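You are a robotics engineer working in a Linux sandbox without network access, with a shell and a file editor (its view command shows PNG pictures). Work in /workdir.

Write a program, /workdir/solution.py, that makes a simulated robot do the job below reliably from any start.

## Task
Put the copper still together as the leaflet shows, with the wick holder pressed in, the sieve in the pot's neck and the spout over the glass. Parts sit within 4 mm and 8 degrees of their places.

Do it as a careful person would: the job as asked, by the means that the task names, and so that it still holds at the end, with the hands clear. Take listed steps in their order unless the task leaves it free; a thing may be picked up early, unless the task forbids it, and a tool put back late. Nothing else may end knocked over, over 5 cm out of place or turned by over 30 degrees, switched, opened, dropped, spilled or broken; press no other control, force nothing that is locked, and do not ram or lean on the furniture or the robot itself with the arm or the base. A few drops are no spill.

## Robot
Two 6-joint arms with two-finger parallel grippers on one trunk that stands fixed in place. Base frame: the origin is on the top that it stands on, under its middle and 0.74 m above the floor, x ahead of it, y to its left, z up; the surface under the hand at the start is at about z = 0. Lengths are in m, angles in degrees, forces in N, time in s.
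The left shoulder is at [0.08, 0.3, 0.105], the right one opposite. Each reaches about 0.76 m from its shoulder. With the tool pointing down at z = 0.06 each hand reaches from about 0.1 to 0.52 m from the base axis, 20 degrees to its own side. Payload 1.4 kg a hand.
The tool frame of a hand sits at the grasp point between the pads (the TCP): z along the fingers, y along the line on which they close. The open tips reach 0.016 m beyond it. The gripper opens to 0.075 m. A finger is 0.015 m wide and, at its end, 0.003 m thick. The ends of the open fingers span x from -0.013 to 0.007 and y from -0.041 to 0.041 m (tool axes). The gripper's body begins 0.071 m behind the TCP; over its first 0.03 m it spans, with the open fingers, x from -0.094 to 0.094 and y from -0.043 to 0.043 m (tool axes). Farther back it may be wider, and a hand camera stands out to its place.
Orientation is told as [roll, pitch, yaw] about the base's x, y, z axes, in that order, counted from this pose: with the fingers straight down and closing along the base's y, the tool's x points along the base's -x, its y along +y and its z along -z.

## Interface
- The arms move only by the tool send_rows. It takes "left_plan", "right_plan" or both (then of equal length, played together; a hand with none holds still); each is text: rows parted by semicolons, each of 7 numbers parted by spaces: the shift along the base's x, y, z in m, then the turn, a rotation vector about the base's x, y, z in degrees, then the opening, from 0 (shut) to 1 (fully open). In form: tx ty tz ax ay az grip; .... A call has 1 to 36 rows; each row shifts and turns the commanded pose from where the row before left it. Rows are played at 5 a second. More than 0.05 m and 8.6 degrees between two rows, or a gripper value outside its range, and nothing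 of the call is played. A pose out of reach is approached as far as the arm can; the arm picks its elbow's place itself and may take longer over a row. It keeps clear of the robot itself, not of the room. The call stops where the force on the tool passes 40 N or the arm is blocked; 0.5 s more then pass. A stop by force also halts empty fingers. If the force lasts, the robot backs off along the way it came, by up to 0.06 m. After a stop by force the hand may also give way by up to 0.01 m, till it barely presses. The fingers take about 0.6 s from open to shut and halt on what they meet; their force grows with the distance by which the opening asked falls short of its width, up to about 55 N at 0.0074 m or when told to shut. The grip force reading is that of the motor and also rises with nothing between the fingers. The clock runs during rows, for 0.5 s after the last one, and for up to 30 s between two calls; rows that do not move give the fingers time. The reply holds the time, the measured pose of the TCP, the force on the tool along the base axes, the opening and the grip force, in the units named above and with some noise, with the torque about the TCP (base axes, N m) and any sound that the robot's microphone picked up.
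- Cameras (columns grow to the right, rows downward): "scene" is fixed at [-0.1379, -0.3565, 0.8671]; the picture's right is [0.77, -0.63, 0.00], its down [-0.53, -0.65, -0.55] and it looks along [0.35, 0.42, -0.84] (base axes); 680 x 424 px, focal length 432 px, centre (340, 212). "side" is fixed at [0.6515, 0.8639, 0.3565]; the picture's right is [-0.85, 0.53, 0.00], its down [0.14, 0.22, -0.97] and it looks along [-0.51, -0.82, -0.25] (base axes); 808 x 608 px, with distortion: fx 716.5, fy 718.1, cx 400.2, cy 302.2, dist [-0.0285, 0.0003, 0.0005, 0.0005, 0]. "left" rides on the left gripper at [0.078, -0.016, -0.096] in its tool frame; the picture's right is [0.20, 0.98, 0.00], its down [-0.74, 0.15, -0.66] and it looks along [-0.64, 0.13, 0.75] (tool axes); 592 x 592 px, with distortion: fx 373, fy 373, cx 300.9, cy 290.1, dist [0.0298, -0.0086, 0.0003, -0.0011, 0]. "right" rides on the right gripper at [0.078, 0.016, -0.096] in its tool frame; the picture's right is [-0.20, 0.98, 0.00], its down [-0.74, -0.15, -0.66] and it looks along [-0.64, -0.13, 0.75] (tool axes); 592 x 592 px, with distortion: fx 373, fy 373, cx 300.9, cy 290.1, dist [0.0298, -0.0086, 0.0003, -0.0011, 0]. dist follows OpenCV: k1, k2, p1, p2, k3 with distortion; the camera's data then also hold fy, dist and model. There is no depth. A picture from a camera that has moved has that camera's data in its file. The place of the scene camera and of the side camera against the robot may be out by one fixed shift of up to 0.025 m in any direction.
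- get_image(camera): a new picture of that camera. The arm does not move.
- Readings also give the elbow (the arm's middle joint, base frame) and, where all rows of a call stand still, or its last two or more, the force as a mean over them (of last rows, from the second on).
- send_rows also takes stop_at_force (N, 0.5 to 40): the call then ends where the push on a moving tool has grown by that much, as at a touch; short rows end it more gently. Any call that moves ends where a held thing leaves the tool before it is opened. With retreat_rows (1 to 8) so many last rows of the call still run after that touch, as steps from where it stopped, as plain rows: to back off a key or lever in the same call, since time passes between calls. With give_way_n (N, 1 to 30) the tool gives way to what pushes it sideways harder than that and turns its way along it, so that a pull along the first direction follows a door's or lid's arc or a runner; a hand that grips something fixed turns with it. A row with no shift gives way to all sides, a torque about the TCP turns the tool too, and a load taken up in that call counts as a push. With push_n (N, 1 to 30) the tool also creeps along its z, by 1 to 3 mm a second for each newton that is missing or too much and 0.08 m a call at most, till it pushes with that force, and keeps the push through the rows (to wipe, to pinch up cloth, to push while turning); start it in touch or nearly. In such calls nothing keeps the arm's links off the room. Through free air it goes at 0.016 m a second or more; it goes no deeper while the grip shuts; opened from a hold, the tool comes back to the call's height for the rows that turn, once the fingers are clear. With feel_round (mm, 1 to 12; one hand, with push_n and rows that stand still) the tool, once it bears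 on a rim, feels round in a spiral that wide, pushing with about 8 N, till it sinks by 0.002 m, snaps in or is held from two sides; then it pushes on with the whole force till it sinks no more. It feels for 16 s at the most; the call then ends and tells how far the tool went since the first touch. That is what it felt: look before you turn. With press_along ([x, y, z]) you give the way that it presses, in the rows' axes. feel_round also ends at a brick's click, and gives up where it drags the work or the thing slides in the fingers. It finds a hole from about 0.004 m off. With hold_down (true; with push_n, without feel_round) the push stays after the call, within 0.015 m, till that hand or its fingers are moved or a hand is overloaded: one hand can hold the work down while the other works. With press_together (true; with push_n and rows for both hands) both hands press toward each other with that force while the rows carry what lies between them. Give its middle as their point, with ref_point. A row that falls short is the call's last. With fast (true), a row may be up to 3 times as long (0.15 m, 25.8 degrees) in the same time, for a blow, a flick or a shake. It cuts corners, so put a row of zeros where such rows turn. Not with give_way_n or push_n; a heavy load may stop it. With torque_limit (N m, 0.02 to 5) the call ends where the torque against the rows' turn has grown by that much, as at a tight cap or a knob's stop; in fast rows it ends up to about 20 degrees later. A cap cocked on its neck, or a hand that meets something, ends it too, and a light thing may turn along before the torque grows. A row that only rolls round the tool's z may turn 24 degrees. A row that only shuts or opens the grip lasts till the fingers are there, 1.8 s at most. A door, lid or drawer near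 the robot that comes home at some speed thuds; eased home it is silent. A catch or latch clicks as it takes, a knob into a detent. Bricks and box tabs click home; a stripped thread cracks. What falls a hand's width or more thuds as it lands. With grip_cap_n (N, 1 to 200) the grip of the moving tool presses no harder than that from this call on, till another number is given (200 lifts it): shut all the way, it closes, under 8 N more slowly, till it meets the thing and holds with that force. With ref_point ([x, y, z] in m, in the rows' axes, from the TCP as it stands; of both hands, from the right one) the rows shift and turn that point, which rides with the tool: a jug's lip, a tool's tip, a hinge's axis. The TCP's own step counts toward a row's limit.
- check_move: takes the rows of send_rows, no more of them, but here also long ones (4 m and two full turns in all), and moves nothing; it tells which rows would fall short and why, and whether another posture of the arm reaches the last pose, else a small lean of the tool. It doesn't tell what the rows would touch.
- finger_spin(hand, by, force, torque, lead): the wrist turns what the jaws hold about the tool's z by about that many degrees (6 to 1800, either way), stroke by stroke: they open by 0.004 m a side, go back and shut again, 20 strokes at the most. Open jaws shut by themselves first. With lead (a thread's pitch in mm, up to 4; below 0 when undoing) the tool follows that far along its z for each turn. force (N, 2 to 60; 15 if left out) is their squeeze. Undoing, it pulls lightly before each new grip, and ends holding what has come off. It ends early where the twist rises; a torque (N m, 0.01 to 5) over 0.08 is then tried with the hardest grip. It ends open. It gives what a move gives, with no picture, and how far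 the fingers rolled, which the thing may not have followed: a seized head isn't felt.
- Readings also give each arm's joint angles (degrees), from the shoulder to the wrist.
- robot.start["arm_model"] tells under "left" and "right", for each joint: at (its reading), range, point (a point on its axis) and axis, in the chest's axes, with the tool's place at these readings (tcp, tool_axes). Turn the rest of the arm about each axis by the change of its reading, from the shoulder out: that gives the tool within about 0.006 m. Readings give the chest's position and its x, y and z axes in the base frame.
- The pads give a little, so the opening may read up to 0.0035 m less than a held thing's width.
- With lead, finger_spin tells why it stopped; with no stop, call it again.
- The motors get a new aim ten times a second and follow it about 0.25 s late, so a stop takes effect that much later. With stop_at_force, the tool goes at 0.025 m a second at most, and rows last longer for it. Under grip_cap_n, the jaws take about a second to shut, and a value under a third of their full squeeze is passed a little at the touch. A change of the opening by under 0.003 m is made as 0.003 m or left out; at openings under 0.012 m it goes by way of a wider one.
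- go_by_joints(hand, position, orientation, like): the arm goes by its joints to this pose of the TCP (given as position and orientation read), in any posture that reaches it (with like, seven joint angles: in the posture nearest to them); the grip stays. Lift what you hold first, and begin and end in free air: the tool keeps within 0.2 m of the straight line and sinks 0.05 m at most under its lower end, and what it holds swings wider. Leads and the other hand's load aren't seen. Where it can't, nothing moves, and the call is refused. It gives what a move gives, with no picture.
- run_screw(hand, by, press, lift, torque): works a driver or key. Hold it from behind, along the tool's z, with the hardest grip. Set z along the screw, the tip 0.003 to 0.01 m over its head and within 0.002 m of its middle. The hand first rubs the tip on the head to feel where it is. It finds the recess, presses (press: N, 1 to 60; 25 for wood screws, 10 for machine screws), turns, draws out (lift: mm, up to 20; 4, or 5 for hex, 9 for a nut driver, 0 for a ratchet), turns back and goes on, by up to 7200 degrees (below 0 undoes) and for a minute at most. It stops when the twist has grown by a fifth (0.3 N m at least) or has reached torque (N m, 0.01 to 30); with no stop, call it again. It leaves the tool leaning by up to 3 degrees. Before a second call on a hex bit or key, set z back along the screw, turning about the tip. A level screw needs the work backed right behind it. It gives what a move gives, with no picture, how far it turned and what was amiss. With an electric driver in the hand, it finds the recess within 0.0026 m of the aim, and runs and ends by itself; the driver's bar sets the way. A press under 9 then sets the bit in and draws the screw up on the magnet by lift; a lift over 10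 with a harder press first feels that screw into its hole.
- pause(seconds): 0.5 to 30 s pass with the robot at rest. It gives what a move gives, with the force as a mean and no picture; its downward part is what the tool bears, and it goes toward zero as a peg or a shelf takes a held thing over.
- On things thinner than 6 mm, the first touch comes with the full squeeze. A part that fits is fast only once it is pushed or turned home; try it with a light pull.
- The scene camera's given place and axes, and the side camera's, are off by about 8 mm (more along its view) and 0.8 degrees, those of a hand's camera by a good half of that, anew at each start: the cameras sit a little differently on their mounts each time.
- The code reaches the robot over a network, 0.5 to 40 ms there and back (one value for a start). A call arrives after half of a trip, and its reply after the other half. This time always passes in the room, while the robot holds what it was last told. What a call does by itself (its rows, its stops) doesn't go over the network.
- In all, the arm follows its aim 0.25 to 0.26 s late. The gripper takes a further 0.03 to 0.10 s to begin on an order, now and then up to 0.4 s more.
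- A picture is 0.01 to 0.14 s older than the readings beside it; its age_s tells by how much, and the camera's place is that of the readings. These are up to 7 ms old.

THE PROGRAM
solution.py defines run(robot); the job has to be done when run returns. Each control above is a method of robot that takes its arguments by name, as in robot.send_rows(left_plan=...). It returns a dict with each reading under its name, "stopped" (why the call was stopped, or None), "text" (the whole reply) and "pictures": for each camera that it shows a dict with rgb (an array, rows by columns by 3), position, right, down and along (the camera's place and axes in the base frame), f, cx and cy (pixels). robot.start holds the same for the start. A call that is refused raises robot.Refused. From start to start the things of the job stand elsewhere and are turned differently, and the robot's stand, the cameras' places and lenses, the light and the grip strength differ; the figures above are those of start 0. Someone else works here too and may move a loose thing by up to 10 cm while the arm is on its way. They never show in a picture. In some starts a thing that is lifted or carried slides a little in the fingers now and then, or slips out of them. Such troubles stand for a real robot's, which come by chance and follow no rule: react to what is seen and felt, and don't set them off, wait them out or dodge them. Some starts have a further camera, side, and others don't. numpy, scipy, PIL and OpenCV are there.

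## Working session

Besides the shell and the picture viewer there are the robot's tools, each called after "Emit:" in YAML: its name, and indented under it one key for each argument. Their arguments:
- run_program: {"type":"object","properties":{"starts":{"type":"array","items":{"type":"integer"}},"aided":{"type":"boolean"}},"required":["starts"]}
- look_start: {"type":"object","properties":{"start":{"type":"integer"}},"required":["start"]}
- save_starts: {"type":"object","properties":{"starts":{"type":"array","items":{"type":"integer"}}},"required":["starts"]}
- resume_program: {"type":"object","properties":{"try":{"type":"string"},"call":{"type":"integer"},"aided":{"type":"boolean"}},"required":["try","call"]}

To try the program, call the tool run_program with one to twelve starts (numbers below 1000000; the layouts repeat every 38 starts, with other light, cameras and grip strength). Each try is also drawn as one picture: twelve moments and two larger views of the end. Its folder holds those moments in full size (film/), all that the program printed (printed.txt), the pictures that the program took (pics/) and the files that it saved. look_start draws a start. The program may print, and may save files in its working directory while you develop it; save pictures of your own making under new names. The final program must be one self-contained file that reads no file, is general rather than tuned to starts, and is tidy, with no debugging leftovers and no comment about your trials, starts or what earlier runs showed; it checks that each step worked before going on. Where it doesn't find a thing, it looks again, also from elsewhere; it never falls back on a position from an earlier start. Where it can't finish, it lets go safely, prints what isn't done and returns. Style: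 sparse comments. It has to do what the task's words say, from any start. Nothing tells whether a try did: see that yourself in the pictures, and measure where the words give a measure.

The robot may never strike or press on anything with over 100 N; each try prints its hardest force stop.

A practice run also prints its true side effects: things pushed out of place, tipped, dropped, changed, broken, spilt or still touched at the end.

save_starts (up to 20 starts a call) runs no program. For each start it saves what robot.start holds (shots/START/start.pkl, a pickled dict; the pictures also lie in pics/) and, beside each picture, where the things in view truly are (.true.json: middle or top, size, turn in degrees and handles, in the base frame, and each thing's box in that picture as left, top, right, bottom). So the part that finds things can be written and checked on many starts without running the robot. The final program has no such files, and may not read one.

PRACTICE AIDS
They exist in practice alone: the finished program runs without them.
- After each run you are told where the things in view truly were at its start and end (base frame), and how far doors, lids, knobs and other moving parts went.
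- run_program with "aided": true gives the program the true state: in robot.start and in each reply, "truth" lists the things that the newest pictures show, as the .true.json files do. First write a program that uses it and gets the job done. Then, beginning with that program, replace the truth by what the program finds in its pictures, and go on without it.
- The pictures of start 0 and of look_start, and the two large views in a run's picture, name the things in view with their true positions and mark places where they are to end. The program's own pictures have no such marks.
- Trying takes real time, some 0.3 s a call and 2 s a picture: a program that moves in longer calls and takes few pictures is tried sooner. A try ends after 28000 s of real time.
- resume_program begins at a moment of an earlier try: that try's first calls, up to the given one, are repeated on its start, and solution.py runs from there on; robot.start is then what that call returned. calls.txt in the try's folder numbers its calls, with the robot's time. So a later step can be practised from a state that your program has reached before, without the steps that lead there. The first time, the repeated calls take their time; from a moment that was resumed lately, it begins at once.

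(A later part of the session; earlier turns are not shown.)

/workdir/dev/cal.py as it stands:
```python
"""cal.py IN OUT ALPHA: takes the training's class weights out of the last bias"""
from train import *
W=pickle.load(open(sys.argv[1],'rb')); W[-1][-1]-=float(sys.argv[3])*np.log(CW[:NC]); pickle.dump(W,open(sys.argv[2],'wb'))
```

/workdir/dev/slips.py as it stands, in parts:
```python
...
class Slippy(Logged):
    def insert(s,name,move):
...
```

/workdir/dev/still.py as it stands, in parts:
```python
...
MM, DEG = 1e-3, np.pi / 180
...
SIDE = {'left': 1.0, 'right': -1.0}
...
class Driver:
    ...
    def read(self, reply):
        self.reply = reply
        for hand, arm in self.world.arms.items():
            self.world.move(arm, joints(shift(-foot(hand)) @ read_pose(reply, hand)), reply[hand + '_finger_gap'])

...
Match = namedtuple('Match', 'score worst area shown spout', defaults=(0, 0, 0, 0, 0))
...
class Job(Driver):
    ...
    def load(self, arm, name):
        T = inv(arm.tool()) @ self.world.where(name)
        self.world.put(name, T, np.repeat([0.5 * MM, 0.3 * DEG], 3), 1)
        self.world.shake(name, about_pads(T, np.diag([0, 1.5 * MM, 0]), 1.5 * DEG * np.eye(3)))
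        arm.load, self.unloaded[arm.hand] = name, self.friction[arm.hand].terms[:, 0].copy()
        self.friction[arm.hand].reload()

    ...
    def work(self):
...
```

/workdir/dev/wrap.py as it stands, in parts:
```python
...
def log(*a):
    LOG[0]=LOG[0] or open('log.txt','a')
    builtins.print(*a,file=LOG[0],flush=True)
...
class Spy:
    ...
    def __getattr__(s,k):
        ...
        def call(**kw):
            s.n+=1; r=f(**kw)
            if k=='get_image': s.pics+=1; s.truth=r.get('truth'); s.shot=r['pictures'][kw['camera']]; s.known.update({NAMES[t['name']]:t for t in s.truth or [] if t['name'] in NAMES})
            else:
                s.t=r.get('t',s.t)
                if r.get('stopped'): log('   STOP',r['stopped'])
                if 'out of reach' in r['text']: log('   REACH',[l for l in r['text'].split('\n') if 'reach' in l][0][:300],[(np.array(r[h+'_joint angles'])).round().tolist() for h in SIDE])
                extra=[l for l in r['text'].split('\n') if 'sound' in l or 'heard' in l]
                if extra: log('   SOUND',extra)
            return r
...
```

```bash
cd /workdir; (cd dev; nohup python3 cal.py ../data/ema.pkl ../data/w.pkl 0.7 > ../tmp/cal.log 2>&1 &) ; cat dev/sm.py; python3 dev/sm.py 'runs/028*' 2>&1 | cut -c1-400; grep -n "ADVANCE pipe" runs/028_start214/log.txt | head -3
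```

```text
"""sm.py RUNGLOB: one line for each run: steps with their picture counts, and troubles"""
import sys,glob,re,itertools
for d in sorted(glob.glob('/workdir/runs/'+sys.argv[1])):
    out=[]; cur=None; n=0; part=None
    def flush():
        global n
        if cur and n>{'P':5,'I':5,'L':2,'X':3,'S':0,'?':0}[cur]: out.append('%s%s%d'%((part or '')[:4],cur,n))
        n=0
    cur='S'
    for l in open(d+'/log.txt'):
        w=l.split()
        if not w: continue
        if w[0]=='pic': n+=1
        elif w[0]=='ADVANCE': flush(); part=w[1]; cur='S'
        elif w[0] in('pick','insert','lay','press','inspect','review'):
            flush(); cur={'pick':'P','insert':'I','lay':'L','press':'X'}.get(w[0],'?')
            if w[0]=='lay': out.append('lay')
        elif w[0]=='forget': out.append('-'+w[1][:4])
        elif w[0]=='!!': out.append('['+re.sub(r'\bthe ','',l[3:].strip())[:34]+']')
        elif w[0]=='Traceback': out.append('CRASH')
    flush(); print(d.split('start')[-1],' '.join(k if (c:=len(list(g)))==1 else '%s*%d'%(k,c) for k,g in itertools.groupby(out)))
209:ADVANCE pipe call 366 t 520 cpu 66
216:ADVANCE pipe call 381 t 541 cpu 68
```

```bash
cd /workdir; sed -n 205,275p runs/028_start214/log.txt | cut -c1-230; sed -n 380,425p runs/028_start214/calls.txt | cut -c1-220
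```

```text
  pic 106 c361 r 0.4s coil:0.66/10274 pail:0.88/50951 | pail[ 4.1  0.8 -0.1]/0.1(0.0) coil[3.5 1.5 0.1]/0.8(1.0)
  release right 
  pic 107 c366 r 0.4s coil:0.75/2375 pail:0.90/38519 | pail[ 4.1  0.7 -0.1]/0.1(0.0) coil[6.  1.2 0.7]/1.8(0.0)
ADVANCE coil call 366 t 520 cpu 66
ADVANCE pipe call 366 t 520 cpu 66
  plan pipe right w 10 gap 24 d 2 seat lean 73 73 0.2s
  pick pipe 
  pic 108 c368 r 0.3s pipe:0.80/7563 dome:0.00/0 | dome[3.2 1.3 0.3]/0.0(0.0) pipe[ 5.7  0.8 -0.4]/0.3(0.0)
  pic 109 c370 r 0.3s pot:0.06/412 pipe:0.81/9243 dome:0.00/0 | dome[3.2 1.3 0.3]/0.0(0.0) pipe[ 5.7  0.8 -0.4]/0.3(0.0)
  pic 110 c373 r 0.3s pot:0.39/900 pail:0.14/179 pipe:0.79/12316 dome:0.00/0 | dome[3.2 1.3 0.3]/0.0(0.0) pipe[ 5.7  0.8 -0.4]/0.3(0.0)
  pic 111 c381 r 0.3s pot:0.26/943 pipe:0.80/12690 dome:0.00/0 | dome[3.2 1.3 0.3]/0.0(0.0) pipe[ 3.8 -1.6 -0.1]/0.9(1.0)
ADVANCE pipe call 381 t 541 cpu 68
  plan pipe right w 12 gap 26 d 0 seat lean None 70 0.0s
  insert pipe 
  pic 112 c383 r 0.4s pipe:0.82/13289 dome:0.87/13769 | dome[3.2 1.3 0.3]/0.1(0.0) pipe[ 2.9  0.1 -0.2]/5.5(5.0)
  pic 113 c385 r 0.4s pipe:0.82/13432 dome:0.85/12465 | dome[3.2 1.3 0.2]/0.1(0.0) pipe[ 3.2  0.5 -0.6]/0.5(0.0)
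  inspect pipe
  pic 114 c387 l 0.4s coil:0.26/916 triv:0.19/663 pail:0.10/907 pipe:0.41/2987 dome:0.41/5584 colu:0.39/1300 | dome[3.2 1.3 0.2]/0.1(0.0) pipe[ 3.2 -0.5 -0.1]/0.5(0.0)
  pic 115 c394 r 0.3s pipe:0.80/13660 dome:0.88/11536 | dome[3.2 0.3 0.3]/0.1(0.0) pipe[ 2.6 -0.5 -0.6]/0.5(1.0)
  pic 116 c395 l 0.3s coil:0.22/782 triv:0.20/515 pail:0.16/1253 pipe:0.25/3074 dome:0.40/5424 colu:0.45/1201 | dome[3.2 0.3 0.3]/0.1(0.0) pipe[ 2.6 -0.5 -0.6]/0.5(1.0)
  pic 117 c397 r 0.3s pipe:0.79/13942 dome:0.90/12116 | dome[3.2 0.3 0.3]/0.1(0.0) pipe[ 2.5 -0.9 -0.2]/0.1(1.0)
  pic 118 c398 l 0.4s coil:0.20/793 triv:0.21/527 pail:0.11/1387 pipe:0.28/3394 dome:0.49/5252 colu:0.44/1191 | dome[3.2 0.3 0.3]/0.1(0.0) pipe[ 2.5 -0.9 -0.2]/0.1(1.0)
  pic 119 c407 r 0.4s pipe:0.81/13243 dome:0.88/11835 | dome[3.2 0.3 0.3]/0.1(0.0) pipe[ 2.1 -0.2 -0.8]/0.7(1.0)
  pic 120 c408 l 0.4s coil:0.23/870 triv:0.22/440 pail:0.11/1308 pipe:0.40/2744 dome:0.33/4792 colu:0.38/1206 | dome[3.3 0.3 0.3]/0.1(0.0) pipe[ 2.1 -0.3 -0.8]/0.7(1.0)
  pic 121 c410 r 0.4s pipe:0.78/14042 dome:0.90/11944 | dome[3.3 0.3 0.3]/0.1(0.0) pipe[ 2.6  0.1 -0.5]/0.2(1.0)
  pic 122 c411 l 0.4s coil:0.25/947 triv:0.21/666 pail:0.10/976 pipe:0.31/3007 dome:0.45/5046 colu:0.43/1259 | dome[3.3 0.3 0.3]/0.1(0.0) pipe[ 2.6  0.1 -0.5]/0.2(1.0)
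   SOUND ['heard: thud, thud']
  pic 123 c420 r 0.4s pipe:0.70/14092 dome:0.00/12301 colu:0.02/8990 | dome[227.3  73.3 192.3]/0.1(41.0) pipe[ 3.6  1.2 -1. ]/8.3(8.0)
  pic 124 c421 l 0.4s coil:0.16/455 triv:0.07/305 pail:0.17/1210 pipe:0.53/3403 dome:0.01/5304 colu:0.05/1513 | dome[313.3  61.3 208.3]/0.1(70.0) pipe[ 3.1  0.6 -0.7]/8.3(8.0)
  forget dome
  pic 125 c423 r 0.4s pipe:0.82/12364 dome:0.00/12265 colu:0.02/6437 | pipe[ 3.7  0.3 -0.4]/0.1(1.0)
   SOUND ['heard: thud, thud, thud, thud']
!! the dome has gone
ADVANCE dome call 424 t 592 cpu 74
  pic 126 c426 l 0.4s pail:0.12/607 wick:0.25/254 colu:0.01/1798 | colu[1194.4  107.3  902.9]/0.1(90.0)
  pic 127 c428 l 0.9s coil:0.19/450 pail:0.17/1336 pipe:0.13/257 wick:0.43/240 colu:0.02/1069 | colu[1194.3  107.3  902.9]/0.1(90.0)
  pic 128 c430 l 0.4s pot:0.04/146 burn:0.02/109 triv:0.12/175 colu:0.00/0 | colu[1194.3  107.3  902.9]/0.1(90.0)
  pic 129 c432 l 1.1s coil:0.02/483 pail:0.31/2582 wick:0.19/159 colu:0.02/2063 | colu[1194.3  107.3  902.9]/0.1(90.0)
  pic 130 c434 l 1.0s coil:0.01/514 pail:0.15/2001 wick:0.36/234 colu:0.00/3782 | colu[1194.4  107.3  902.9]/0.1(90.0)
  pic 131 c436 l 0.9s coil:0.23/436 pail:0.15/1859 pipe:0.48/648 colu:0.00/4879 | colu[1194.4  107.3  902.9]/0.1(90.0)
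  pic 132 c438 l 0.5s coil:0.02/282 pail:0.13/1100 pipe:0.31/440 colu:0.00/3642 | colu[1194.3  107.3  902.9]/0.1(90.0)
  pic 133 c440 l 1.2s coil:0.00/101 pipe:0.01/239 colu:0.00/323 | colu[1194.4  107.3  902.9]/0.1(90.0)
  pic 134 c442 l 0.4s colu:0.00/0 | colu[1194.3  107.3  902.9]/0.1(90.0)
  pic 135 c444 l 0.5s coil:0.00/362 pail:0.24/1594 colu:0.00/628 | colu[1194.3  107.3  902.9]/0.1(90.0)
  pic 136 c446 l 0.4s wick:0.50/386 colu:0.01/1967 | colu[1194.3  107.3  902.9]/0.1(90.0)
  forget column
  pic 137 c448 l 0.7s coil:0.18/515 pail:0.16/1030 colu:0.01/5901 | 
  pic 138 c450 l 1.6s pail:0.35/1536 pipe:0.00/133 ther:0.32/175 wick:0.29/338 | 
  pic 139 c452 l 1.4s coil:0.20/1122 ther:0.37/206 | 
  pic 140 c454 l 1.5s siev:0.42/231 coil:0.18/263 | 
  pic 141 c456 l 1.1s coil:0.23/1041 glas:0.34/321 ther:0.45/219 | 
  pic 142 c458 l 0.9s pot:0.05/308 coil:0.35/2602 ther:0.37/199 | 
  pic 143 c460 l 0.2s triv:0.38/335 | 
  pic 144 c462 l 0.4s siev:0.05/234 wick:0.45/240 | 
  pic 145 c464 l 0.2s burn:0.20/147 | 
  pic 146 c466 l 1.2s ther:0.19/220 | 
  pic 147 c468 l 1.2s ther:0.44/243 | 
  pic 148 c470 l 1.3s siev:0.02/560 coil:0.00/120 ther:0.36/179 | 
  pic 149 c472 l 0.5s glas:0.28/570 ther:0.44/288 | 
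  pic 150 c474 l 1.1s leaf:0.20/325 burn:0.18/291 triv:0.22/113 pail:0.41/1261 dome:0.76/6207 | dome[ 2.3 -0.3  0.8]/69.6(70.0)
  pic 151 c476 l 0.3s  | dome[ 2.2 -0.2  0.8]/69.6(70.0)
  pic 152 c478 l 0.2s  | dome[ 2.2 -0.2  0.8]/69.6(70.0)
  pic 153 c480 l 0.2s  | dome[ 2.2 -0.2  0.8]/69.6(70.0)
  pic 154 c482 l 1.3s pot:0.30/2105 coil:0.12/1047 glas:0.34/376 wick:0.24/104 dome:0.00/0 | dome[ 2.2 -0.2  0.8]/69.6(70.0)
  pic 155 c484 l 1.3s siev:0.39/1084 coil:0.01/1135 burn:0.10/186 pipe:0.42/1470 | dome[ 2.2 -0.2  0.8]/69.6(70.0)
  pic 156 c486 l 0.8s glas:0.04/139 dome:0.01/375 | dome[ 2.2 -0.2  0.8]/69.6(70.0)
  pic 157 c488 l 1.0s siev:0.01/309 coil:0.16/897 pail:0.21/1594 dome:0.00/238 | dome[ 2.2 -0.2  0.8]/69.6(70.0)
  pic 158 c490 l 0.4s siev:0.22/501 coil:0.02/137 | dome[ 2.2 -0.1  0.8]/69.6(70.0)
  pic 159 c492 l 0.3s  | dome[ 2.2 -0.2  0.8]/69.6(70.0)
  pic 160 c494 l 0.4s coil:0.05/665 pail:0.13/558 | dome[ 2.2 -0.2  0.8]/69.6(70.0)
  pic 161 c496 l 0.4s pail:0.13/607 | dome[ 2.2 -0.2  0.8]/69.6(70.0)
380 541.2 s send_rows
381 541.2 s get_image
382 547.4 s send_rows
383 547.4 s get_image
384 549.7 s send_rows
385 549.7 s get_image
386 556.2 s send_rows
387 556.3 s get_image
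388 557.8 s send_rows
389 558.7 s send_rows
390 559.6 s send_rows
391 560.6 s send_rows
392 561.5 s send_rows
393 563.4 s send_rows
394 563.5 s get_image
395 563.8 s get_image
396 565.3 s send_rows
397 565.3 s get_image
398 565.7 s get_image
399 567.0 s send_rows
400 567.9 s send_rows
401 568.9 s send_rows
402 569.8 s send_rows
403 570.7 s send_rows
404 571.7 s send_rows
405 572.6 s send_rows
406 574.5 s send_rows
407 574.5 s get_image
408 574.9 s get_image
409 576.4 s send_rows
410 576.5 s get_image
411 576.9 s get_image
412 578.2 s send_rows
413 579.4 s send_rows
414 580.5 s send_rows
415 581.6 s send_rows
416 582.6 s send_rows
417 583.7 s send_rows
418 584.6 s send_rows
419 586.6 s send_rows
420 586.6 s get_image
421 587.0 s get_image
422 590.6 s send_rows
423 590.6 s get_image
424 592.5 s send_rows
425 598.5 s send_rows
```

```bash
cd /workdir; cat dev/rv.py; cat tmp/cal.log; cd dev; python3 rv.py 028_start214 114,116,122,124,115,123 fit 2>&1 | tail -5
```

```text
"""rv.py RUN pic,pic,... [net|fit|both|redo]: overlays for the pictures of a run"""
import os,sys; os.environ.setdefault('OPENBLAS_NUM_THREADS','1')
from truth import *
import pickle,glob,mont
COL=np.random.default_rng(1).integers(40,255,(256,3)).astype('u1'); COL[0]=0; COL[1]=(60,60,60); COL[255]=255
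def files(d): return [f for f in sorted(glob.glob(d+'/pics/*.png'),key=lambda f:int(f.split('/')[-1].split('_')[0])) if not f.split('/')[-1].startswith('000_') and 'scene' not in f]
def load(d,k,key='after'):
    l=pickle.load(open(d+'/looks/%03d.pkl'%k,'rb')); F=files(d); n=len(glob.glob(d+'/looks/*')); f=F[k-1+max(0,len(F)-n)]
    l['shot']['rgb']=cv2.imread(f)[:,:,::-1].copy(); w=pickle.loads(l[key]); return l,w,Sight(w,w.arms[l['hand']],l['shot'])
def draw(s,scale=1):
    im=cv2.resize(s.rgb[:,:,::-1],None,fx=scale,fy=scale,interpolation=cv2.INTER_CUBIC); w=s.world
    for o in s.outlines([n for n in w.poses if s.in_view(n)]+[0,1]):
        p=(s.project(apply(s.frame(o.body),o.points))+.5)*scale-.5
        for x,y in np.rint(p).astype(int): im[y:y+1+(scale>2),x:x+1+(scale>2)]=(0,255,0)
    return im
def net(s,scale=1): return cv2.resize(COL[s.labels],None,fx=2*scale,fy=2*scale,interpolation=cv2.INTER_NEAREST)
if __name__=='__main__':
    d=glob.glob('/workdir/runs/*'+sys.argv[1])[-1]; mode=sys.argv[3] if len(sys.argv)>3 else 'fit'; ims=[]; tags=[]; zoom=sys.argv[4] if len(sys.argv)>4 else None
    for k in map(int,sys.argv[2].split(',')):
        l,w,s=load(d,k,'before' if mode=='redo' else 'after'); sc=3 if zoom else 1
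        if mode=='redo': print(k,{n:round(m.score,2) for n,m in s.absorb([n for n in SHAPES if n not in l['done']]).items()})
        for im in ([draw(s,sc)] if mode!='net' else [])+([net(s,sc)] if mode in('net','both') else []):
            if zoom:
                c=s.project((w.centre(zoom) if zoom in w.poses else s.tool[:3,3])[None])[0]; h=int(sys.argv[5]) if len(sys.argv)>5 else 74
                im=cv2.getRectSubPix(im,(6*h,int(4.5*h)),tuple(map(float,c*sc)))
            ims.append(im[::-1,::-1].copy()); tags.append(str(k))
    n=len(ims); mont.mont(ims,2 if n<=4 else 3 if n<=9 and mode!='both' else 4,'/workdir/tmp/a.jpg',(592,448) if n<=4 else (444,336),tags)
```

View /workdir/tmp/a.jpg

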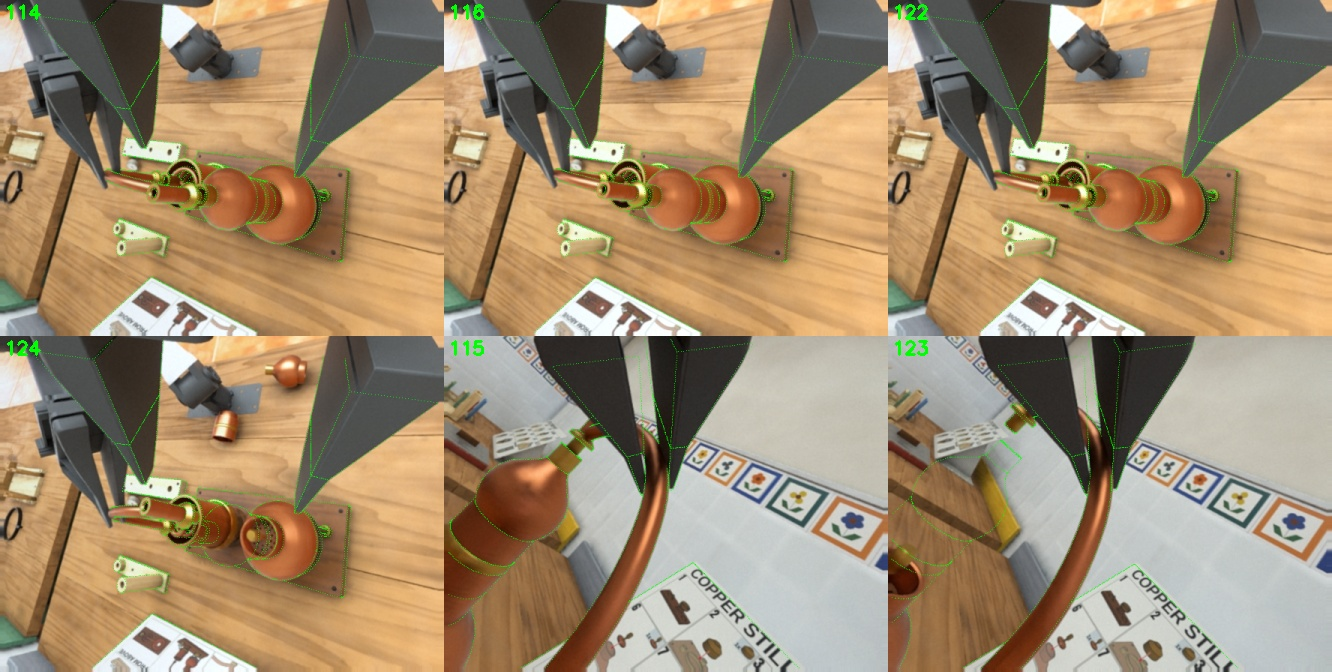

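```bash
cd /workdir; ls -la data/w.pkl data/ema.pkl; cat tmp/cal.log; ps aux | grep cal.py | head -2; ls runs/028_start214/snaps | tail -12; cat dev/truth.py | head -40; python3 - <<'E'
import pickle
for k in (112,113,115,117,119,121,123,125):
    l=pickle.load(open('/workdir/runs/028_start214/looks/%03d.pkl'%k,'rb'))
    print(k,[(t['name'],t['centre'],t.get('yaw'),t['tilt']) for t in l['truth'] if any(s in t['name'] for s in ('pipe','dome','coil'))])
E
```

```text
-rw-r--r-- 1 agent agent 1195490 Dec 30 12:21 data/ema.pkl
-rw-r--r-- 1 agent agent 1195490 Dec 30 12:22 data/w.pkl
agent    11205  0.0  0.0   4320  2680 ?        S    12:22   0:00 grep cal.py
0295_glass.pkl
0309_glass.pkl
0309_pail.pkl
0321_pail.pkl
0335_coil.pkl
0335_pail.pkl
0345_coil.pkl
0366_coil.pkl
0366_pipe.pkl
0381_pipe.pkl
0424_dome.pkl
0524_column.pkl
"""Development only: a world made from the truth."""
from still import *
NAMES={'spirit burner':'burner','iron trivet':'trivet','copper pot':'pot','herb sieve':'sieve','copper column':'column','copper onion dome':'dome','small glass':'glass','copper cooling pail':'pail','copper coil':'coil','swan neck pipe':'pipe','round thermometer':'thermometer','wick holder':'wick','leaflet':'leaflet'}
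def from_truth(t,lie=0,roll=0):
    n=NAMES[t['name']]; R=spin(2,t['yaw']*DEG)
    if t['tilt']>3: R=spin(2,(t['yaw']+lie)*DEG)@spin(1,t['tilt']*DEG)@spin(2,roll*DEG)
    mid=np.array([{'pail':.013,'pipe':.065}.get(n,0),0,t['size'][2]/2])
    return pose(R[:3,:3],np.array(t['centre'])-R[:3,:3]@mid)
def poses_from(truth):
    P={NAMES[t['name']]:from_truth(t) for t in truth if t['name'] in NAMES}
    c=np.array([t for t in truth if 'swan' in t['name']][0]['centre'])*[1,1,0]
    P['board']=shift(c+(-.14,.3606,0))@spin(2,-np.pi/2)
    return P
class Fake:
    """A robot that does exactly what it is told."""
    class Refused(Exception): pass
    def __init__(s):
        s.T={h:pose(DOWN,[.398,.295*SIDE[h],.118]) for h in SIDE}; s.g=dict.fromkeys(SIDE,1.); s.t=0; s.calls=0; s.start=s.reply()
    def reply(s):
        r={'stopped':None,'text':'','t':s.t}
        for h in SIDE:
            r[h+'_position']=s.T[h][:3,3]; r[h+'_orientation']=Rotation.from_matrix(s.T[h][:3,:3]@DOWN).as_euler('xyz',degrees=True); r[h+'_finger_gap']=s.g[h]*FULL
        return r
    def send_rows(s,**kw):
        s.calls+=1
        for h in SIDE:
            for row in kw.get(h+'_plan','').split(';'):
                if not row: continue
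                v=np.array(row.split(),float); assert norm(v[:3])<=.05 and norm(v[3:6])<=8.6,v
                s.T[h]=nudge(s.T[h],v[:6]*[1,1,1,DEG,DEG,DEG]); s.g[h]=v[6]; s.t+=.2
        return s.reply()
112 [('copper onion dome', [0.331, -0.076, 0.24], -36.0, 0), ('copper coil', [0.331, -0.205, 0.135], 115.0, 0), ('swan neck pipe', [0.326, -0.14, 0.289], -92.0, 5)]
113 [('copper onion dome', [0.331, -0.076, 0.24], -36.0, 0), ('copper coil', [0.331, -0.205, 0.135], 115.0, 0), ('swan neck pipe', [0.331, -0.14, 0.266], -91.0, 0)]
115 [('copper onion dome', [0.331, -0.075, 0.24], -36.0, 0), ('copper coil', [0.331, -0.205, 0.135], 115.0, 0), ('swan neck pipe', [0.33, -0.14, 0.26], -91.0, 1)]
117 [('copper onion dome', [0.331, -0.075, 0.24], -36.0, 0), ('copper coil', [0.331, -0.205, 0.135], 115.0, 0), ('swan neck pipe', [0.331, -0.139, 0.266], -90.0, 1)]
119 [('copper onion dome', [0.331, -0.075, 0.24], -36.0, 0), ('copper coil', [0.331, -0.205, 0.135], 115.0, 0), ('swan neck pipe', [0.332, -0.139, 0.261], -91.0, 1)]
121 [('copper onion dome', [0.331, -0.075, 0.24], -36.0, 0), ('copper coil', [0.331, -0.205, 0.135], 115.0, 0), ('swan neck pipe', [0.332, -0.139, 0.265], -91.0, 1)]
123 [('copper onion dome', [0.107, -0.148, 0.048], -72.0, 41), ('copper coil', [0.33, -0.206, 0.135], 112.0, 1), ('swan neck pipe', [0.33, -0.136, 0.265], -82.0, 8)]
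125 [('copper onion dome', [-0.054, -0.065, 0.031], -98.0, 70), ('copper coil', [0.328, -0.208, 0.135], 111.0, 4), ('swan neck pipe', [0.331, -0.139, 0.266], -90.0, 1)]
```

```bash
cd /workdir; ls runs/028_start214; python3 - <<'E'
import re
s=open('/workdir/dev/wrap.py').read()
s=s.replace("""                s.t=r.get('t',s.t)
""","""                s.t=r.get('t',s.t)
                for h in SIDE:
                    if h+'_plan' in kw:
                        with open('trace.txt','a') as f: builtins.print(s.n,h[0],kw[h+'_plan'].count(';')+1,'cmd',np.array([x.split() for x in kw[h+'_plan'].split(';')],float)[:,:6].sum(0)*[1e3,1e3,1e3,1,1,1],'at',np.array(r[h+'_position'])*1e3,np.array(r[h+'_orientation']),'F',np.array(r[h+'_contact_force']),'gap %.1f'%(r[h+'_finger_gap']*1e3),file=f)
""")
open('/workdir/dev/wrap.py','w').write(s)
E
cat > solution.py <<'E'
import sys; sys.path.insert(0,'/workdir/dev')
from slips import *
import wrap
class Again(Slippy):
    def look(s,arm):
        s.k+=1
        if s.k>123: raise SystemExit
        l=pickle.load(open('/workdir/runs/028_start214/looks/%03d.pkl'%s.k,'rb')); w=pickle.loads(l['after']); s.robot.n+=1
        log('pic',s.k,l['call'],s.robot.n,(arm.q-w.arms[arm.hand].q)/DEG,'lead',s.friction['right'].terms.T.ravel()/DEG)
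        s.world.poses,s.world.cov=w.poses,w.cov
        for h in SIDE: s.world.arms[h].error=w.arms[h].error
        return {'pipe':Match(.8)}
def run(robot):
    job=pickle.load(open('/workdir/runs/028_start214/snaps/0381_pipe.pkl','rb')); job.__class__=Again; job.robot=Spy(robot); job.robot.n=381; job.reply=robot.start; job.k=111
    try: job.work()
    except SystemExit: pass
E
```

```text
calls.txt
end.pkl
film
film.png
log.txt
looks
pics
printed.txt
snaps
solution.py
```

Emit:
resume_program:
  try: "028_start214"
  call: 381
  aided: true

```text
start 214: the program crashed; ended at 541 s after 0 calls; force stops 0; side effects: still neck is still touched; picture: runs/029_start214/film.png
truly, at the start (base frame, m): spirit burner middle [0.135, -0.053, 0.015], turned -105.0 degrees; iron trivet middle [0.136, 0.053, 0.034], turned 96.0 degrees; copper pot middle [0.61, 0.167, 0.045], turned 164.0 degrees; herb sieve middle [0.399, 0.183, 0.019], turned -38.0 degrees; copper column middle [0.192, -0.199, 0.029], turned -27.0 degrees; copper onion dome middle [0.232, 0.274, 0.037], turned 12.0 degrees; small glass middle [0.392, -0.553, 0.02], turned -92.0 degrees; copper cooling pail middle [0.172, -0.423, 0.045], turned 171.0 degrees; copper coil middle [0.442, -0.254, 0.024], turned 174.0 degrees; swan neck pipe middle [0.47, -0.435, 0.077], turned -90.0 degrees; round thermometer middle [0.311, -0.51, 0.01], turned 130.0 degrees; wick holder middle [0.495, -0.265, 0.011], turned 47.0 degrees
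truly, at the end (base frame, m): spirit burner middle [0.331, -0.075, 0.035], turned -122.0 degrees; iron trivet middle [0.33, -0.075, 0.054], turned 30.0 degrees; copper pot middle [0.33, -0.076, 0.125], turned 120.0 degrees; herb sieve middle [0.33, -0.076, 0.169], turned -66.0 degrees; copper column middle [0.331, -0.076, 0.187], turned 38.0 degrees; copper onion dome middle [0.331, -0.076, 0.24], turned -36.0 degrees; small glass middle [0.33, -0.27, 0.04], turned -47.0 degrees; copper cooling pail middle [0.331, -0.218, 0.115], turned -89.0 degrees; copper coil middle [0.331, -0.205, 0.135], turned 115.0 degrees; swan neck pipe middle [0.47, -0.435, 0.078], turned -91.0 degrees; round thermometer middle [0.311, -0.51, 0.01], turned 130.0 degrees; wick holder middle [0.331, -0.075, 0.055], turned 138.0 degrees; leaflet middle [0.631, -0.162, 0.133], turned -90.0 degrees
Traceback (most recent call last):
  File "solution.py", line 15, in run
    try: job.work()
         ~~~~~~~~^^
  File "/workdir/dev/still.py", line 2344, in work
    self.assemble()
    ~~~~~~~~~~~~~^^
  File "/workdir/dev/still.py", line 2335, in assemble
    self.advance(todo[0])
    ~~~~~~~~~~~~^^^^^^^^^
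  File "/workdir/dev/wrap.py", line 51, in advance
    s.focus=name; os.makedirs('snaps',exist_ok=True); pickle.dump(s,open('snaps/%04d_%s.pkl'%(s.robot.n,name),'wb'))
                                                      ~~~~~~~~~~~^^^^^^^^^^^^^^^^^^^^^^^^^^^^^^^^^^^^^^^^^^^^^^^^^^^
_pickle.PicklingError: Can't pickle <class '<run_path>.Again'>: import of module '<run_path>' failed
```

```bash
cd /workdir; cp solution.py dev/again.py; sed -i 1d dev/again.py; cat > solution.py <<'E'
import sys; sys.path.insert(0,'/workdir/dev')
from again import run
E
```

```text
(no output)
```

Emit:
resume_program:
  try: "028_start214"
  call: 381
  aided: true

```text
start 214: the program crashed; ended at 541 s after 0 calls; force stops 0; side effects: still neck is still touched; picture: runs/030_start214/film.png
truly, at the start (base frame, m): spirit burner middle [0.135, -0.053, 0.015], turned -105.0 degrees; iron trivet middle [0.136, 0.053, 0.034], turned 96.0 degrees; copper pot middle [0.61, 0.167, 0.045], turned 164.0 degrees; herb sieve middle [0.399, 0.183, 0.019], turned -38.0 degrees; copper column middle [0.192, -0.199, 0.029], turned -27.0 degrees; copper onion dome middle [0.232, 0.274, 0.037], turned 12.0 degrees; small glass middle [0.392, -0.553, 0.02], turned -92.0 degrees; copper cooling pail middle [0.172, -0.423, 0.045], turned 171.0 degrees; copper coil middle [0.442, -0.254, 0.024], turned 174.0 degrees; swan neck pipe middle [0.47, -0.435, 0.077], turned -90.0 degrees; round thermometer middle [0.311, -0.51, 0.01], turned 130.0 degrees; wick holder middle [0.495, -0.265, 0.011], turned 47.0 degrees
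truly, at the end (base frame, m): spirit burner middle [0.331, -0.075, 0.035], turned -122.0 degrees; iron trivet middle [0.33, -0.075, 0.054], turned 30.0 degrees; copper pot middle [0.33, -0.076, 0.125], turned 120.0 degrees; copper column middle [0.331, -0.076, 0.187], turned 38.0 degrees; copper onion dome middle [0.331, -0.076, 0.24], turned -36.0 degrees; small glass middle [0.33, -0.27, 0.04], turned -47.0 degrees; copper cooling pail middle [0.331, -0.218, 0.115], turned -89.0 degrees; copper coil middle [0.331, -0.205, 0.135], turned 115.0 degrees; swan neck pipe middle [0.47, -0.435, 0.078], turned -91.0 degrees; round thermometer middle [0.311, -0.51, 0.01], turned 130.0 degrees; wick holder middle [0.331, -0.075, 0.055], turned 138.0 degrees; leaflet middle [0.631, -0.162, 0.133], turned -90.0 degrees
t):
  File "<frozen runpy>", line 203, in _run_module_as_main
  File "<frozen runpy>", line 88, in _run_code
  File "/workdir/dev/again.py", line 14, in run
    try: job.work()
         ~~~~~~~~^^
  File "/workdir/dev/still.py", line 2344, in work
    self.assemble()
    ~~~~~~~~~~~~~^^
  File "/workdir/dev/still.py", line 2335, in assemble
    self.advance(todo[0])
    ~~~~~~~~~~~~^^^^^^^^^
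  File "/workdir/dev/wrap.py", line 52, in advance
    log('ADVANCE',name,'call',s.robot.n,'t %.0f'%s.robot.t,'cpu %.0f'%time.process_time()); return super().advance(name,*a)
                                                                                                   ~~~~~~~~~~~~~~~^^^^^^^^^
  File "/workdir/dev/still.py", line 2305, in advance
    self.shift(next_move(world, name, self.shunned, self.stow, self.rng))
    ~~~~~~~~~~^^^^^^^^^^^^^^^^^^^^^^^^^^^^^^^^^^^^^^^^^^^^^^^^^^^^^^^^^^^
  File "/workdir/dev/still.py", line 2313, in shift
    self.insert(move.name, move)
    ~~~~~~~~~~~^^^^^^^^^^^^^^^^^
  File "/workdir/dev/slips.py", line 6, in insert
    if name not in s.todrop: return super().insert(name,move)
                                    ~~~~~~~~~~~~~~^^^^^^^^^^^
  File "/workdir/dev/wrap.py", line 56, in g
    log(' ',name,*[x if isinstance(x,str) else x.hand if isinstance(x,Arm) else '' for x in a]); return f(s,*a,**k)
                                                                                                        ~^^^^^^^^^^
  File "/workdir/dev/still.py", line 2203, in insert
    self.go(arm, arm.solve(target(headroom(name) + 0.015)))
    ~~~~~~~^^^^^^^^^^^^^^^^^^^^^^^^^^^^^^^^^^^^^^^^^^^^^^^^
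  File "/workdir/dev/still.py", line 964, in go
    self.glide(arm, path, 0.6 if arm.load else 0.9, gap)
    ~~~~~~~~~~^^^^^^^^^^^^^^^^^^^^^^^^^^^^^^^^^^^^^^^^^^
  File "/workdir/dev/still.py", line 954, in glide
    stopped = self.play(arm, rows, gap)
  File "/workdir/dev/still.py", line 1949, in play
    stopped, name = super().play(arm, postures, gap, **options), arm.load
                    ~~~~~~~~~~~~^^^^^^^^^^^^^^^^^^^^^^^^^^^^^^^
  File "/workdir/dev/still.py", line 933, in play
    reply = self.robot.send_rows(**{hand + '_plan': ';'.join(rows)}, **options)
  File "/workdir/dev/wrap.py", line 18, in call
    s.n+=1; r=f(**kw)
              ^
UnboundLocalError: cannot access local variable 'f' where it is not associated with a value
```

```bash
cd /workdir; sed -i "s/with open('trace.txt','a') as f: /with open('trace.txt','a') as fo: /; s/\*1e3),file=f)/*1e3),file=fo)/" dev/wrap.py; grep -n "trace.txt" dev/wrap.py | cut -c1-100
```

```text
24:                        with open('trace.txt','a') as fo: builtins.print(s.n,h[0],kw[h+'_plan'].c
```

Emit:
resume_program:
  try: "028_start214"
  call: 381
  aided: true

```text
start 214: the program ran to its end; ended at 578 s after 23 calls; force stops 0; side effects: still neck is still touched; picture: runs/031_start214/film.png
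truly, at the start (base frame, m): spirit burner middle [0.135, -0.053, 0.015], turned -105.0 degrees; iron trivet middle [0.136, 0.053, 0.034], turned 96.0 degrees; copper pot middle [0.61, 0.167, 0.045], turned 164.0 degrees; herb sieve middle [0.399, 0.183, 0.019], turned -38.0 degrees; copper column middle [0.192, -0.199, 0.029], turned -27.0 degrees; copper onion dome middle [0.232, 0.274, 0.037], turned 12.0 degrees; small glass middle [0.392, -0.553, 0.02], turned -92.0 degrees; copper cooling pail middle [0.172, -0.423, 0.045], turned 171.0 degrees; copper coil middle [0.442, -0.254, 0.024], turned 174.0 degrees; swan neck pipe middle [0.47, -0.435, 0.077], turned -90.0 degrees; round thermometer middle [0.311, -0.51, 0.01], turned 130.0 degrees; wick holder middle [0.495, -0.265, 0.011], turned 47.0 degrees
truly, at the end (base frame, m): spirit burner middle [0.331, -0.075, 0.035], turned -122.0 degrees; iron trivet middle [0.33, -0.075, 0.054], turned 30.0 degrees; copper pot middle [0.33, -0.076, 0.125], turned 120.0 degrees; copper column middle [0.331, -0.076, 0.187], turned 38.0 degrees; copper onion dome middle [0.332, -0.075, 0.24], turned -36.0 degrees; small glass middle [0.33, -0.27, 0.04], turned -47.0 degrees; copper cooling pail middle [0.331, -0.218, 0.115], turned -89.0 degrees; copper coil middle [0.331, -0.205, 0.135], turned 115.0 degrees; swan neck pipe middle [0.332, -0.139, 0.26], turned -91.0 degrees; round thermometer middle [0.311, -0.51, 0.01], turned 130.0 degrees; wick holder middle [0.331, -0.075, 0.055], turned 138.0 degrees; leaflet middle [0.631, -0.162, 0.133], turned -90.0 degrees
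```

```bash
cd /workdir; cat runs/031_start214/log.txt runs/031_start214/trace.txt | cut -c1-220
```

```text
ADVANCE pipe call 381 t 0 cpu 0
  plan pipe right w 12 gap 26 d 0 seat lean None 70 0.2s
  insert pipe 
pic 112 383 383 [ 0.  -0.   0.  -0.1  0.  -0. ] lead [ 0.2 -0.  -0.9 -0.4 -0.5  0.2  0.1  0.5  0.6  0.5  0.4  0.3]
pic 113 385 385 [ 0.  -0.3  0.1 -0.1 -0.1 -0.1] lead [ 0.2 -0.1 -0.8 -0.5 -0.3  0.1  0.1  0.5  0.6  0.6  0.4  0.3]
  inspect pipe
pic 114 387 387 [-0.   0.1 -0.6  0.3 -0.1 -0.1] lead [ 0.2 -0.1 -0.8 -0.5 -0.3  0.1  0.1  0.5  0.6  0.6  0.4  0.3]
pic 115 394 393 [-0.1  0.1 -0.  -0.5  0.6 -0.1] lead [ 0.3 -0.2 -0.4 -1.  -0.4 -0.   0.1  0.4  0.6  0.7  0.4  0.3]
pic 116 395 394 [-0.  -0.1 -0.2  0.  -0.1  0. ] lead [ 0.3 -0.2 -0.4 -1.  -0.4 -0.   0.1  0.4  0.6  0.7  0.4  0.3]
pic 117 397 396 [ 0.2  0.1  0.1 -0.1 -0.1 -0. ] lead [ 0.3 -0.2 -0.5 -0.9 -0.5 -0.   0.1  0.4  0.7  0.7  0.4  0.3]
pic 118 398 397 [-0.  -0.1 -0.2  0.  -0.1  0. ] lead [ 0.3 -0.2 -0.5 -0.9 -0.5 -0.   0.1  0.4  0.7  0.7  0.4  0.3]
pic 119 407 405 [-0.1  0.  -0.1  0.4 -0.1  0. ] lead [ 0.3 -0.2 -0.4 -1.1 -0.6  0.   0.1  0.4  0.7  0.6  0.3  0.3]
pic 120 408 406 [-0.2  0.  -0.3  0.2  0.1 -0.2] lead [ 0.3 -0.2 -0.4 -1.1 -0.6  0.   0.1  0.4  0.7  0.6  0.3  0.3]
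pic 121 410 408 [-0.3  0.2 -1.1  1.   0.1 -0.2] lead [ 0.4 -0.2 -0.3 -1.1 -0.6  0.   0.1  0.4  0.6  0.6  0.3  0.3]
pic 122 411 409 [-0.2 -0.  -0.3  0.1  0.1 -0.2] lead [ 0.4 -0.2 -0.3 -1.1 -0.6  0.   0.1  0.4  0.6  0.6  0.3  0.3]
pic 123 420 416 [ 0.3  0.1 -0.3  0.7 -0.2  0.2] lead [ 0.4 -0.2 -0.2 -1.3 -0.5  0.   0.1  0.4  0.7  0.6  0.3  0.3]
382 r 26 cmd [-144.5  283.6  182.3   -3.8    0.1   -0.3] at [ 333.6 -174.7  321.3] [-65.2 -30.3 105.6] F [ 1.4 -0.4  0.1] gap 10.3
384 r 7 cmd [  9.    6.4 -18.   -5.6   0.1   1.3] at [ 338.9 -171.2  301.9] [-62.5 -25.4 105.1] F [ 0.3 -0.2 -0.2] gap 10.3
386 l 27 cmd [ -41.1 -301.   -14.8   98.2  -16.2 -127.1] at [294.2  -0.2 377.1] [  34.    24.4 -164.9] F [ 0.   2.5 -2.8] gap 75.0
388 r 2 cmd [-2.7 -0.6  2.   0.8 -0.7  0.7] at [ 338.5 -170.9  300.5] [-62.5 -25.5 105.5] F [ 1.2  1.1 -0.2] gap 10.3
389 r 2 cmd [ 0.2 -0.6  0.  -0.3 -0.3 -0.4] at [ 337.7 -171.1  301.8] [-62.7 -25.3 105.7] F [ 0.3  0.1 -0.2] gap 10.3
390 r 2 cmd [ 3.   2.1 -5.2 -0.5  0.7 -0. ] at [ 339.8 -170.4  298.6] [-62.3 -24.8 105.2] F [-0.1  0.  -0.1] gap 10.3
391 r 3 cmd [-3.1 -0.9  4.   1.3 -0.4  0.2] at [ 338.6 -170.9  299.6] [-62.6 -25.4 105.5] F [0.9 0.7 0.2] gap 10.3
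392 r 7 cmd [-0.2  1.1 -8.2 -0.5 -0.3  0.5] at [ 339.1 -169.8  296.2] [-63.6 -25.7 106.3] F [-0.6  0.   0.8] gap 10.3
395 r 3 cmd [ 1.7 -1.  11.8 -0.7  0.6 -0.5] at [ 339.6 -169.9  300.6] [-62.6 -25.1 105.9] F [-0.3 -0.4 -1.3] gap 10.3
398 r 2 cmd [-0.8 -0.6 -2.9  0.9 -0.5 -0.3] at [ 339.4 -170.1  301.2] [-62.8 -25.3 105.7] F [ 0.5  0.1 -1.1] gap 10.3
399 r 2 cmd [ 0.1  0.5 -0.6  0.2  0.2  0.4] at [ 338.9 -170.4  301.5] [-63.  -25.6 105.9] F [0.1 1.  0. ] gap 10.3
400 r 2 cmd [ 0.9 -1.8 -8.3 -2.   1.3 -0.4] at [ 339.1 -171.9  298.1] [-62.2 -24.8 105.4] F [ 0.6  0.7 -0.1] gap 10.3
401 r 2 cmd [ 1.8  2.8  4.8  1.4 -0.8 -0.1] at [ 339.6 -171.   298.6] [-62.4 -25.1 105.3] F [ 0.   0.3 -0.2] gap 10.3
402 r 2 cmd [-0.4  1.5  0.9  0.3 -0.   0.5] at [ 339.6 -169.5  297.7] [-62.1 -25.4 105.7] F [ 0.3  1.1 -0.9] gap 10.3
403 r 2 cmd [-1.9 -3.7  4.5  0.2 -0.9 -0.6] at [ 339.  -170.8  298.6] [-62.4 -25.4 105.5] F [ 0.1  0.6 -0.7] gap 10.3
404 r 6 cmd [ 0.2  0.1 -9.6 -0.5 -0.1  0.2] at [ 339.  -171.1  295. ] [-62.9 -25.4 105.7] F [ 0.6 -0.1  0.5] gap 10.3
407 r 3 cmd [ 0.4  0.6 12.3 -0.5  0.7  0. ] at [ 339.8 -171.5  303.7] [-62.5 -25.1 105.5] F [-0.4  0.4 -2.3] gap 10.3
410 r 3 cmd [-1.1  0.5 -4.6  0.9 -0.3 -0.1] at [ 339.4 -171.2  302.4] [-62.7 -25.2 105.3] F [0.4 0.5 0.8] gap 10.3
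411 r 2 cmd [-0.7  1.8 -0.9  0.1  0.2  0.7] at [ 338.6 -169.9  301. ] [-62.5 -25.4 105.7] F [ 0.9  0.6 -0.3] gap 10.3
412 r 2 cmd [ 0.5 -0.2 -0.2 -0.5 -0.2  0.1] at [ 337.6 -169.9  300.4] [-62.7 -25.2 106. ] F [-0.2 -0.6 -0.9] gap 10.3
413 r 2 cmd [ 2.8  1.   5.7  0.8 -0.1 -0.4] at [ 339.4 -169.   300.1] [-62.6 -25.4 105.8] F [-0.3  0.2 -1.2] gap 10.3
414 r 2 cmd [-1.9 -2.1 -4.2 -0.8  0.9 -0.1] at [ 339.1 -170.   299.3] [-62.2 -25.3 105.6] F [-0.6 -0.5 -1.5] gap 10.3
415 r 7 cmd [-0.8 -0.2 -9.7  0.3 -0.8 -0.1] at [ 339.4 -169.9  294.7] [-63.1 -25.4 105.7] F [0.2 0.  0.5] gap 10.3
```

```bash
cd /workdir; python3 dev/sm.py '028*' 2>&1 | cut -c1-900; grep -n "does not go in" runs/028_start2{17,20}/log.txt
```

```text
214 S9 lay -colu [column has slipped out of hand] coluS1 colu?4 -dome [dome has gone] pipe?12 -colu domeS50 [cannot find column] coluS85 lay -pipe [not in place: column, dome, glass,]
215 S11 -burn [harness let burner fall] burnS1 lay -dome [harness let dome fall] domeS3 dome?16 pail?1*2 lay*2 coilI6 -pipe [harness let pipe fall] pipeS82 [pipe lies elsewhere] [no way to bring pipe to its place]*13 [gave up on pipe] [not in place: pipe, thermometer]
216 S12 lay wickL3 -ther wickS1 -siev [harness let sieve fall] sievS34 -siev [sieve has gone] sievS3 [sieve is not held well] sievP6 [sieve is not held well] sievP6*2 -glas [harness let glass fall] glasS2 [glass lies elsewhere] glas?24 [fingers missed glass] glasS1 [glass lies elsewhere] glas?1 lay pail?2 lay*5 coil?1*2 pipe?12 pipe?1*2 -ther [harness let thermometer fall] therS1 lay ther?1*2 [still is put together] ther?1
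217 S11 -burn [burner has slipped out of hand] burnS1 [wick lies elsewhere]*2 [wick does not go in] wick?23 lay -triv [harness let trivet fall] [cannot find trivet] [not in place: trivet, pot, sieve, ] trivS90
218 S11 lay*2 [left arm was stopped: out of reach]*2 -ther wickS1 pipe?8 pipe?1*2 pipe?4 ther?1*2 [still is put together] ther?1
219 S11 lay [wick has slid in fingers] lay -wick [wick has slipped out of hand] wickS3 [wick is not held well] wickP6 [wick lies elsewhere] -wick [harness let wick fall] -ther [left arm was stopped: out of reach] [cannot find wick] [not in place: wick, trivet, pot, s] wickS89
220 S9 lay -pot [pot has slipped out of hand] potS1 -colu [harness let column fall] coluS1 [column lies elsewhere] [column does not go in] colu?23 lay [column does not go in] colu?23 lay -colu [column has slipped out of hand] coluS1 [column lies elsewhere] [column is not held well] coluP6 [column is not held well] coluP6*2 [right arm was stopped: out of reac]*15 [gave up on glass] [not in place: glass, pail, coil, p]
221 S7 wick?12 wick?1 -pot [harness let pot fall] -siev potS11 potS12 lay [fingers missed pot] potS13 [fingers missed pot] potS8 -pot [pot has gone] [right arm was stopped: out of reac] potS56 -pot [pot has gone] [right arm was stopped: out of reac] [left arm was stopped: out of reach]*2 potS45 [fingers missed pot] potS16 [fingers missed pot] potS24 [fingers missed pot] potS24 [fingers missed pot] potS25 -pot [pot has gone] potS17 [fingers missed pot] potS21 [fingers missed pot] -ther potS26 [fingers missed pot] potS25 [fingers missed pot] [gave up on pot] [not in place: pot, sieve, column, ]
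runs/028_start217/log.txt:92:!! the wick does not go in
runs/028_start220/log.txt:181:!! the column does not go in
runs/028_start220/log.txt:226:!! the column does not go in
```

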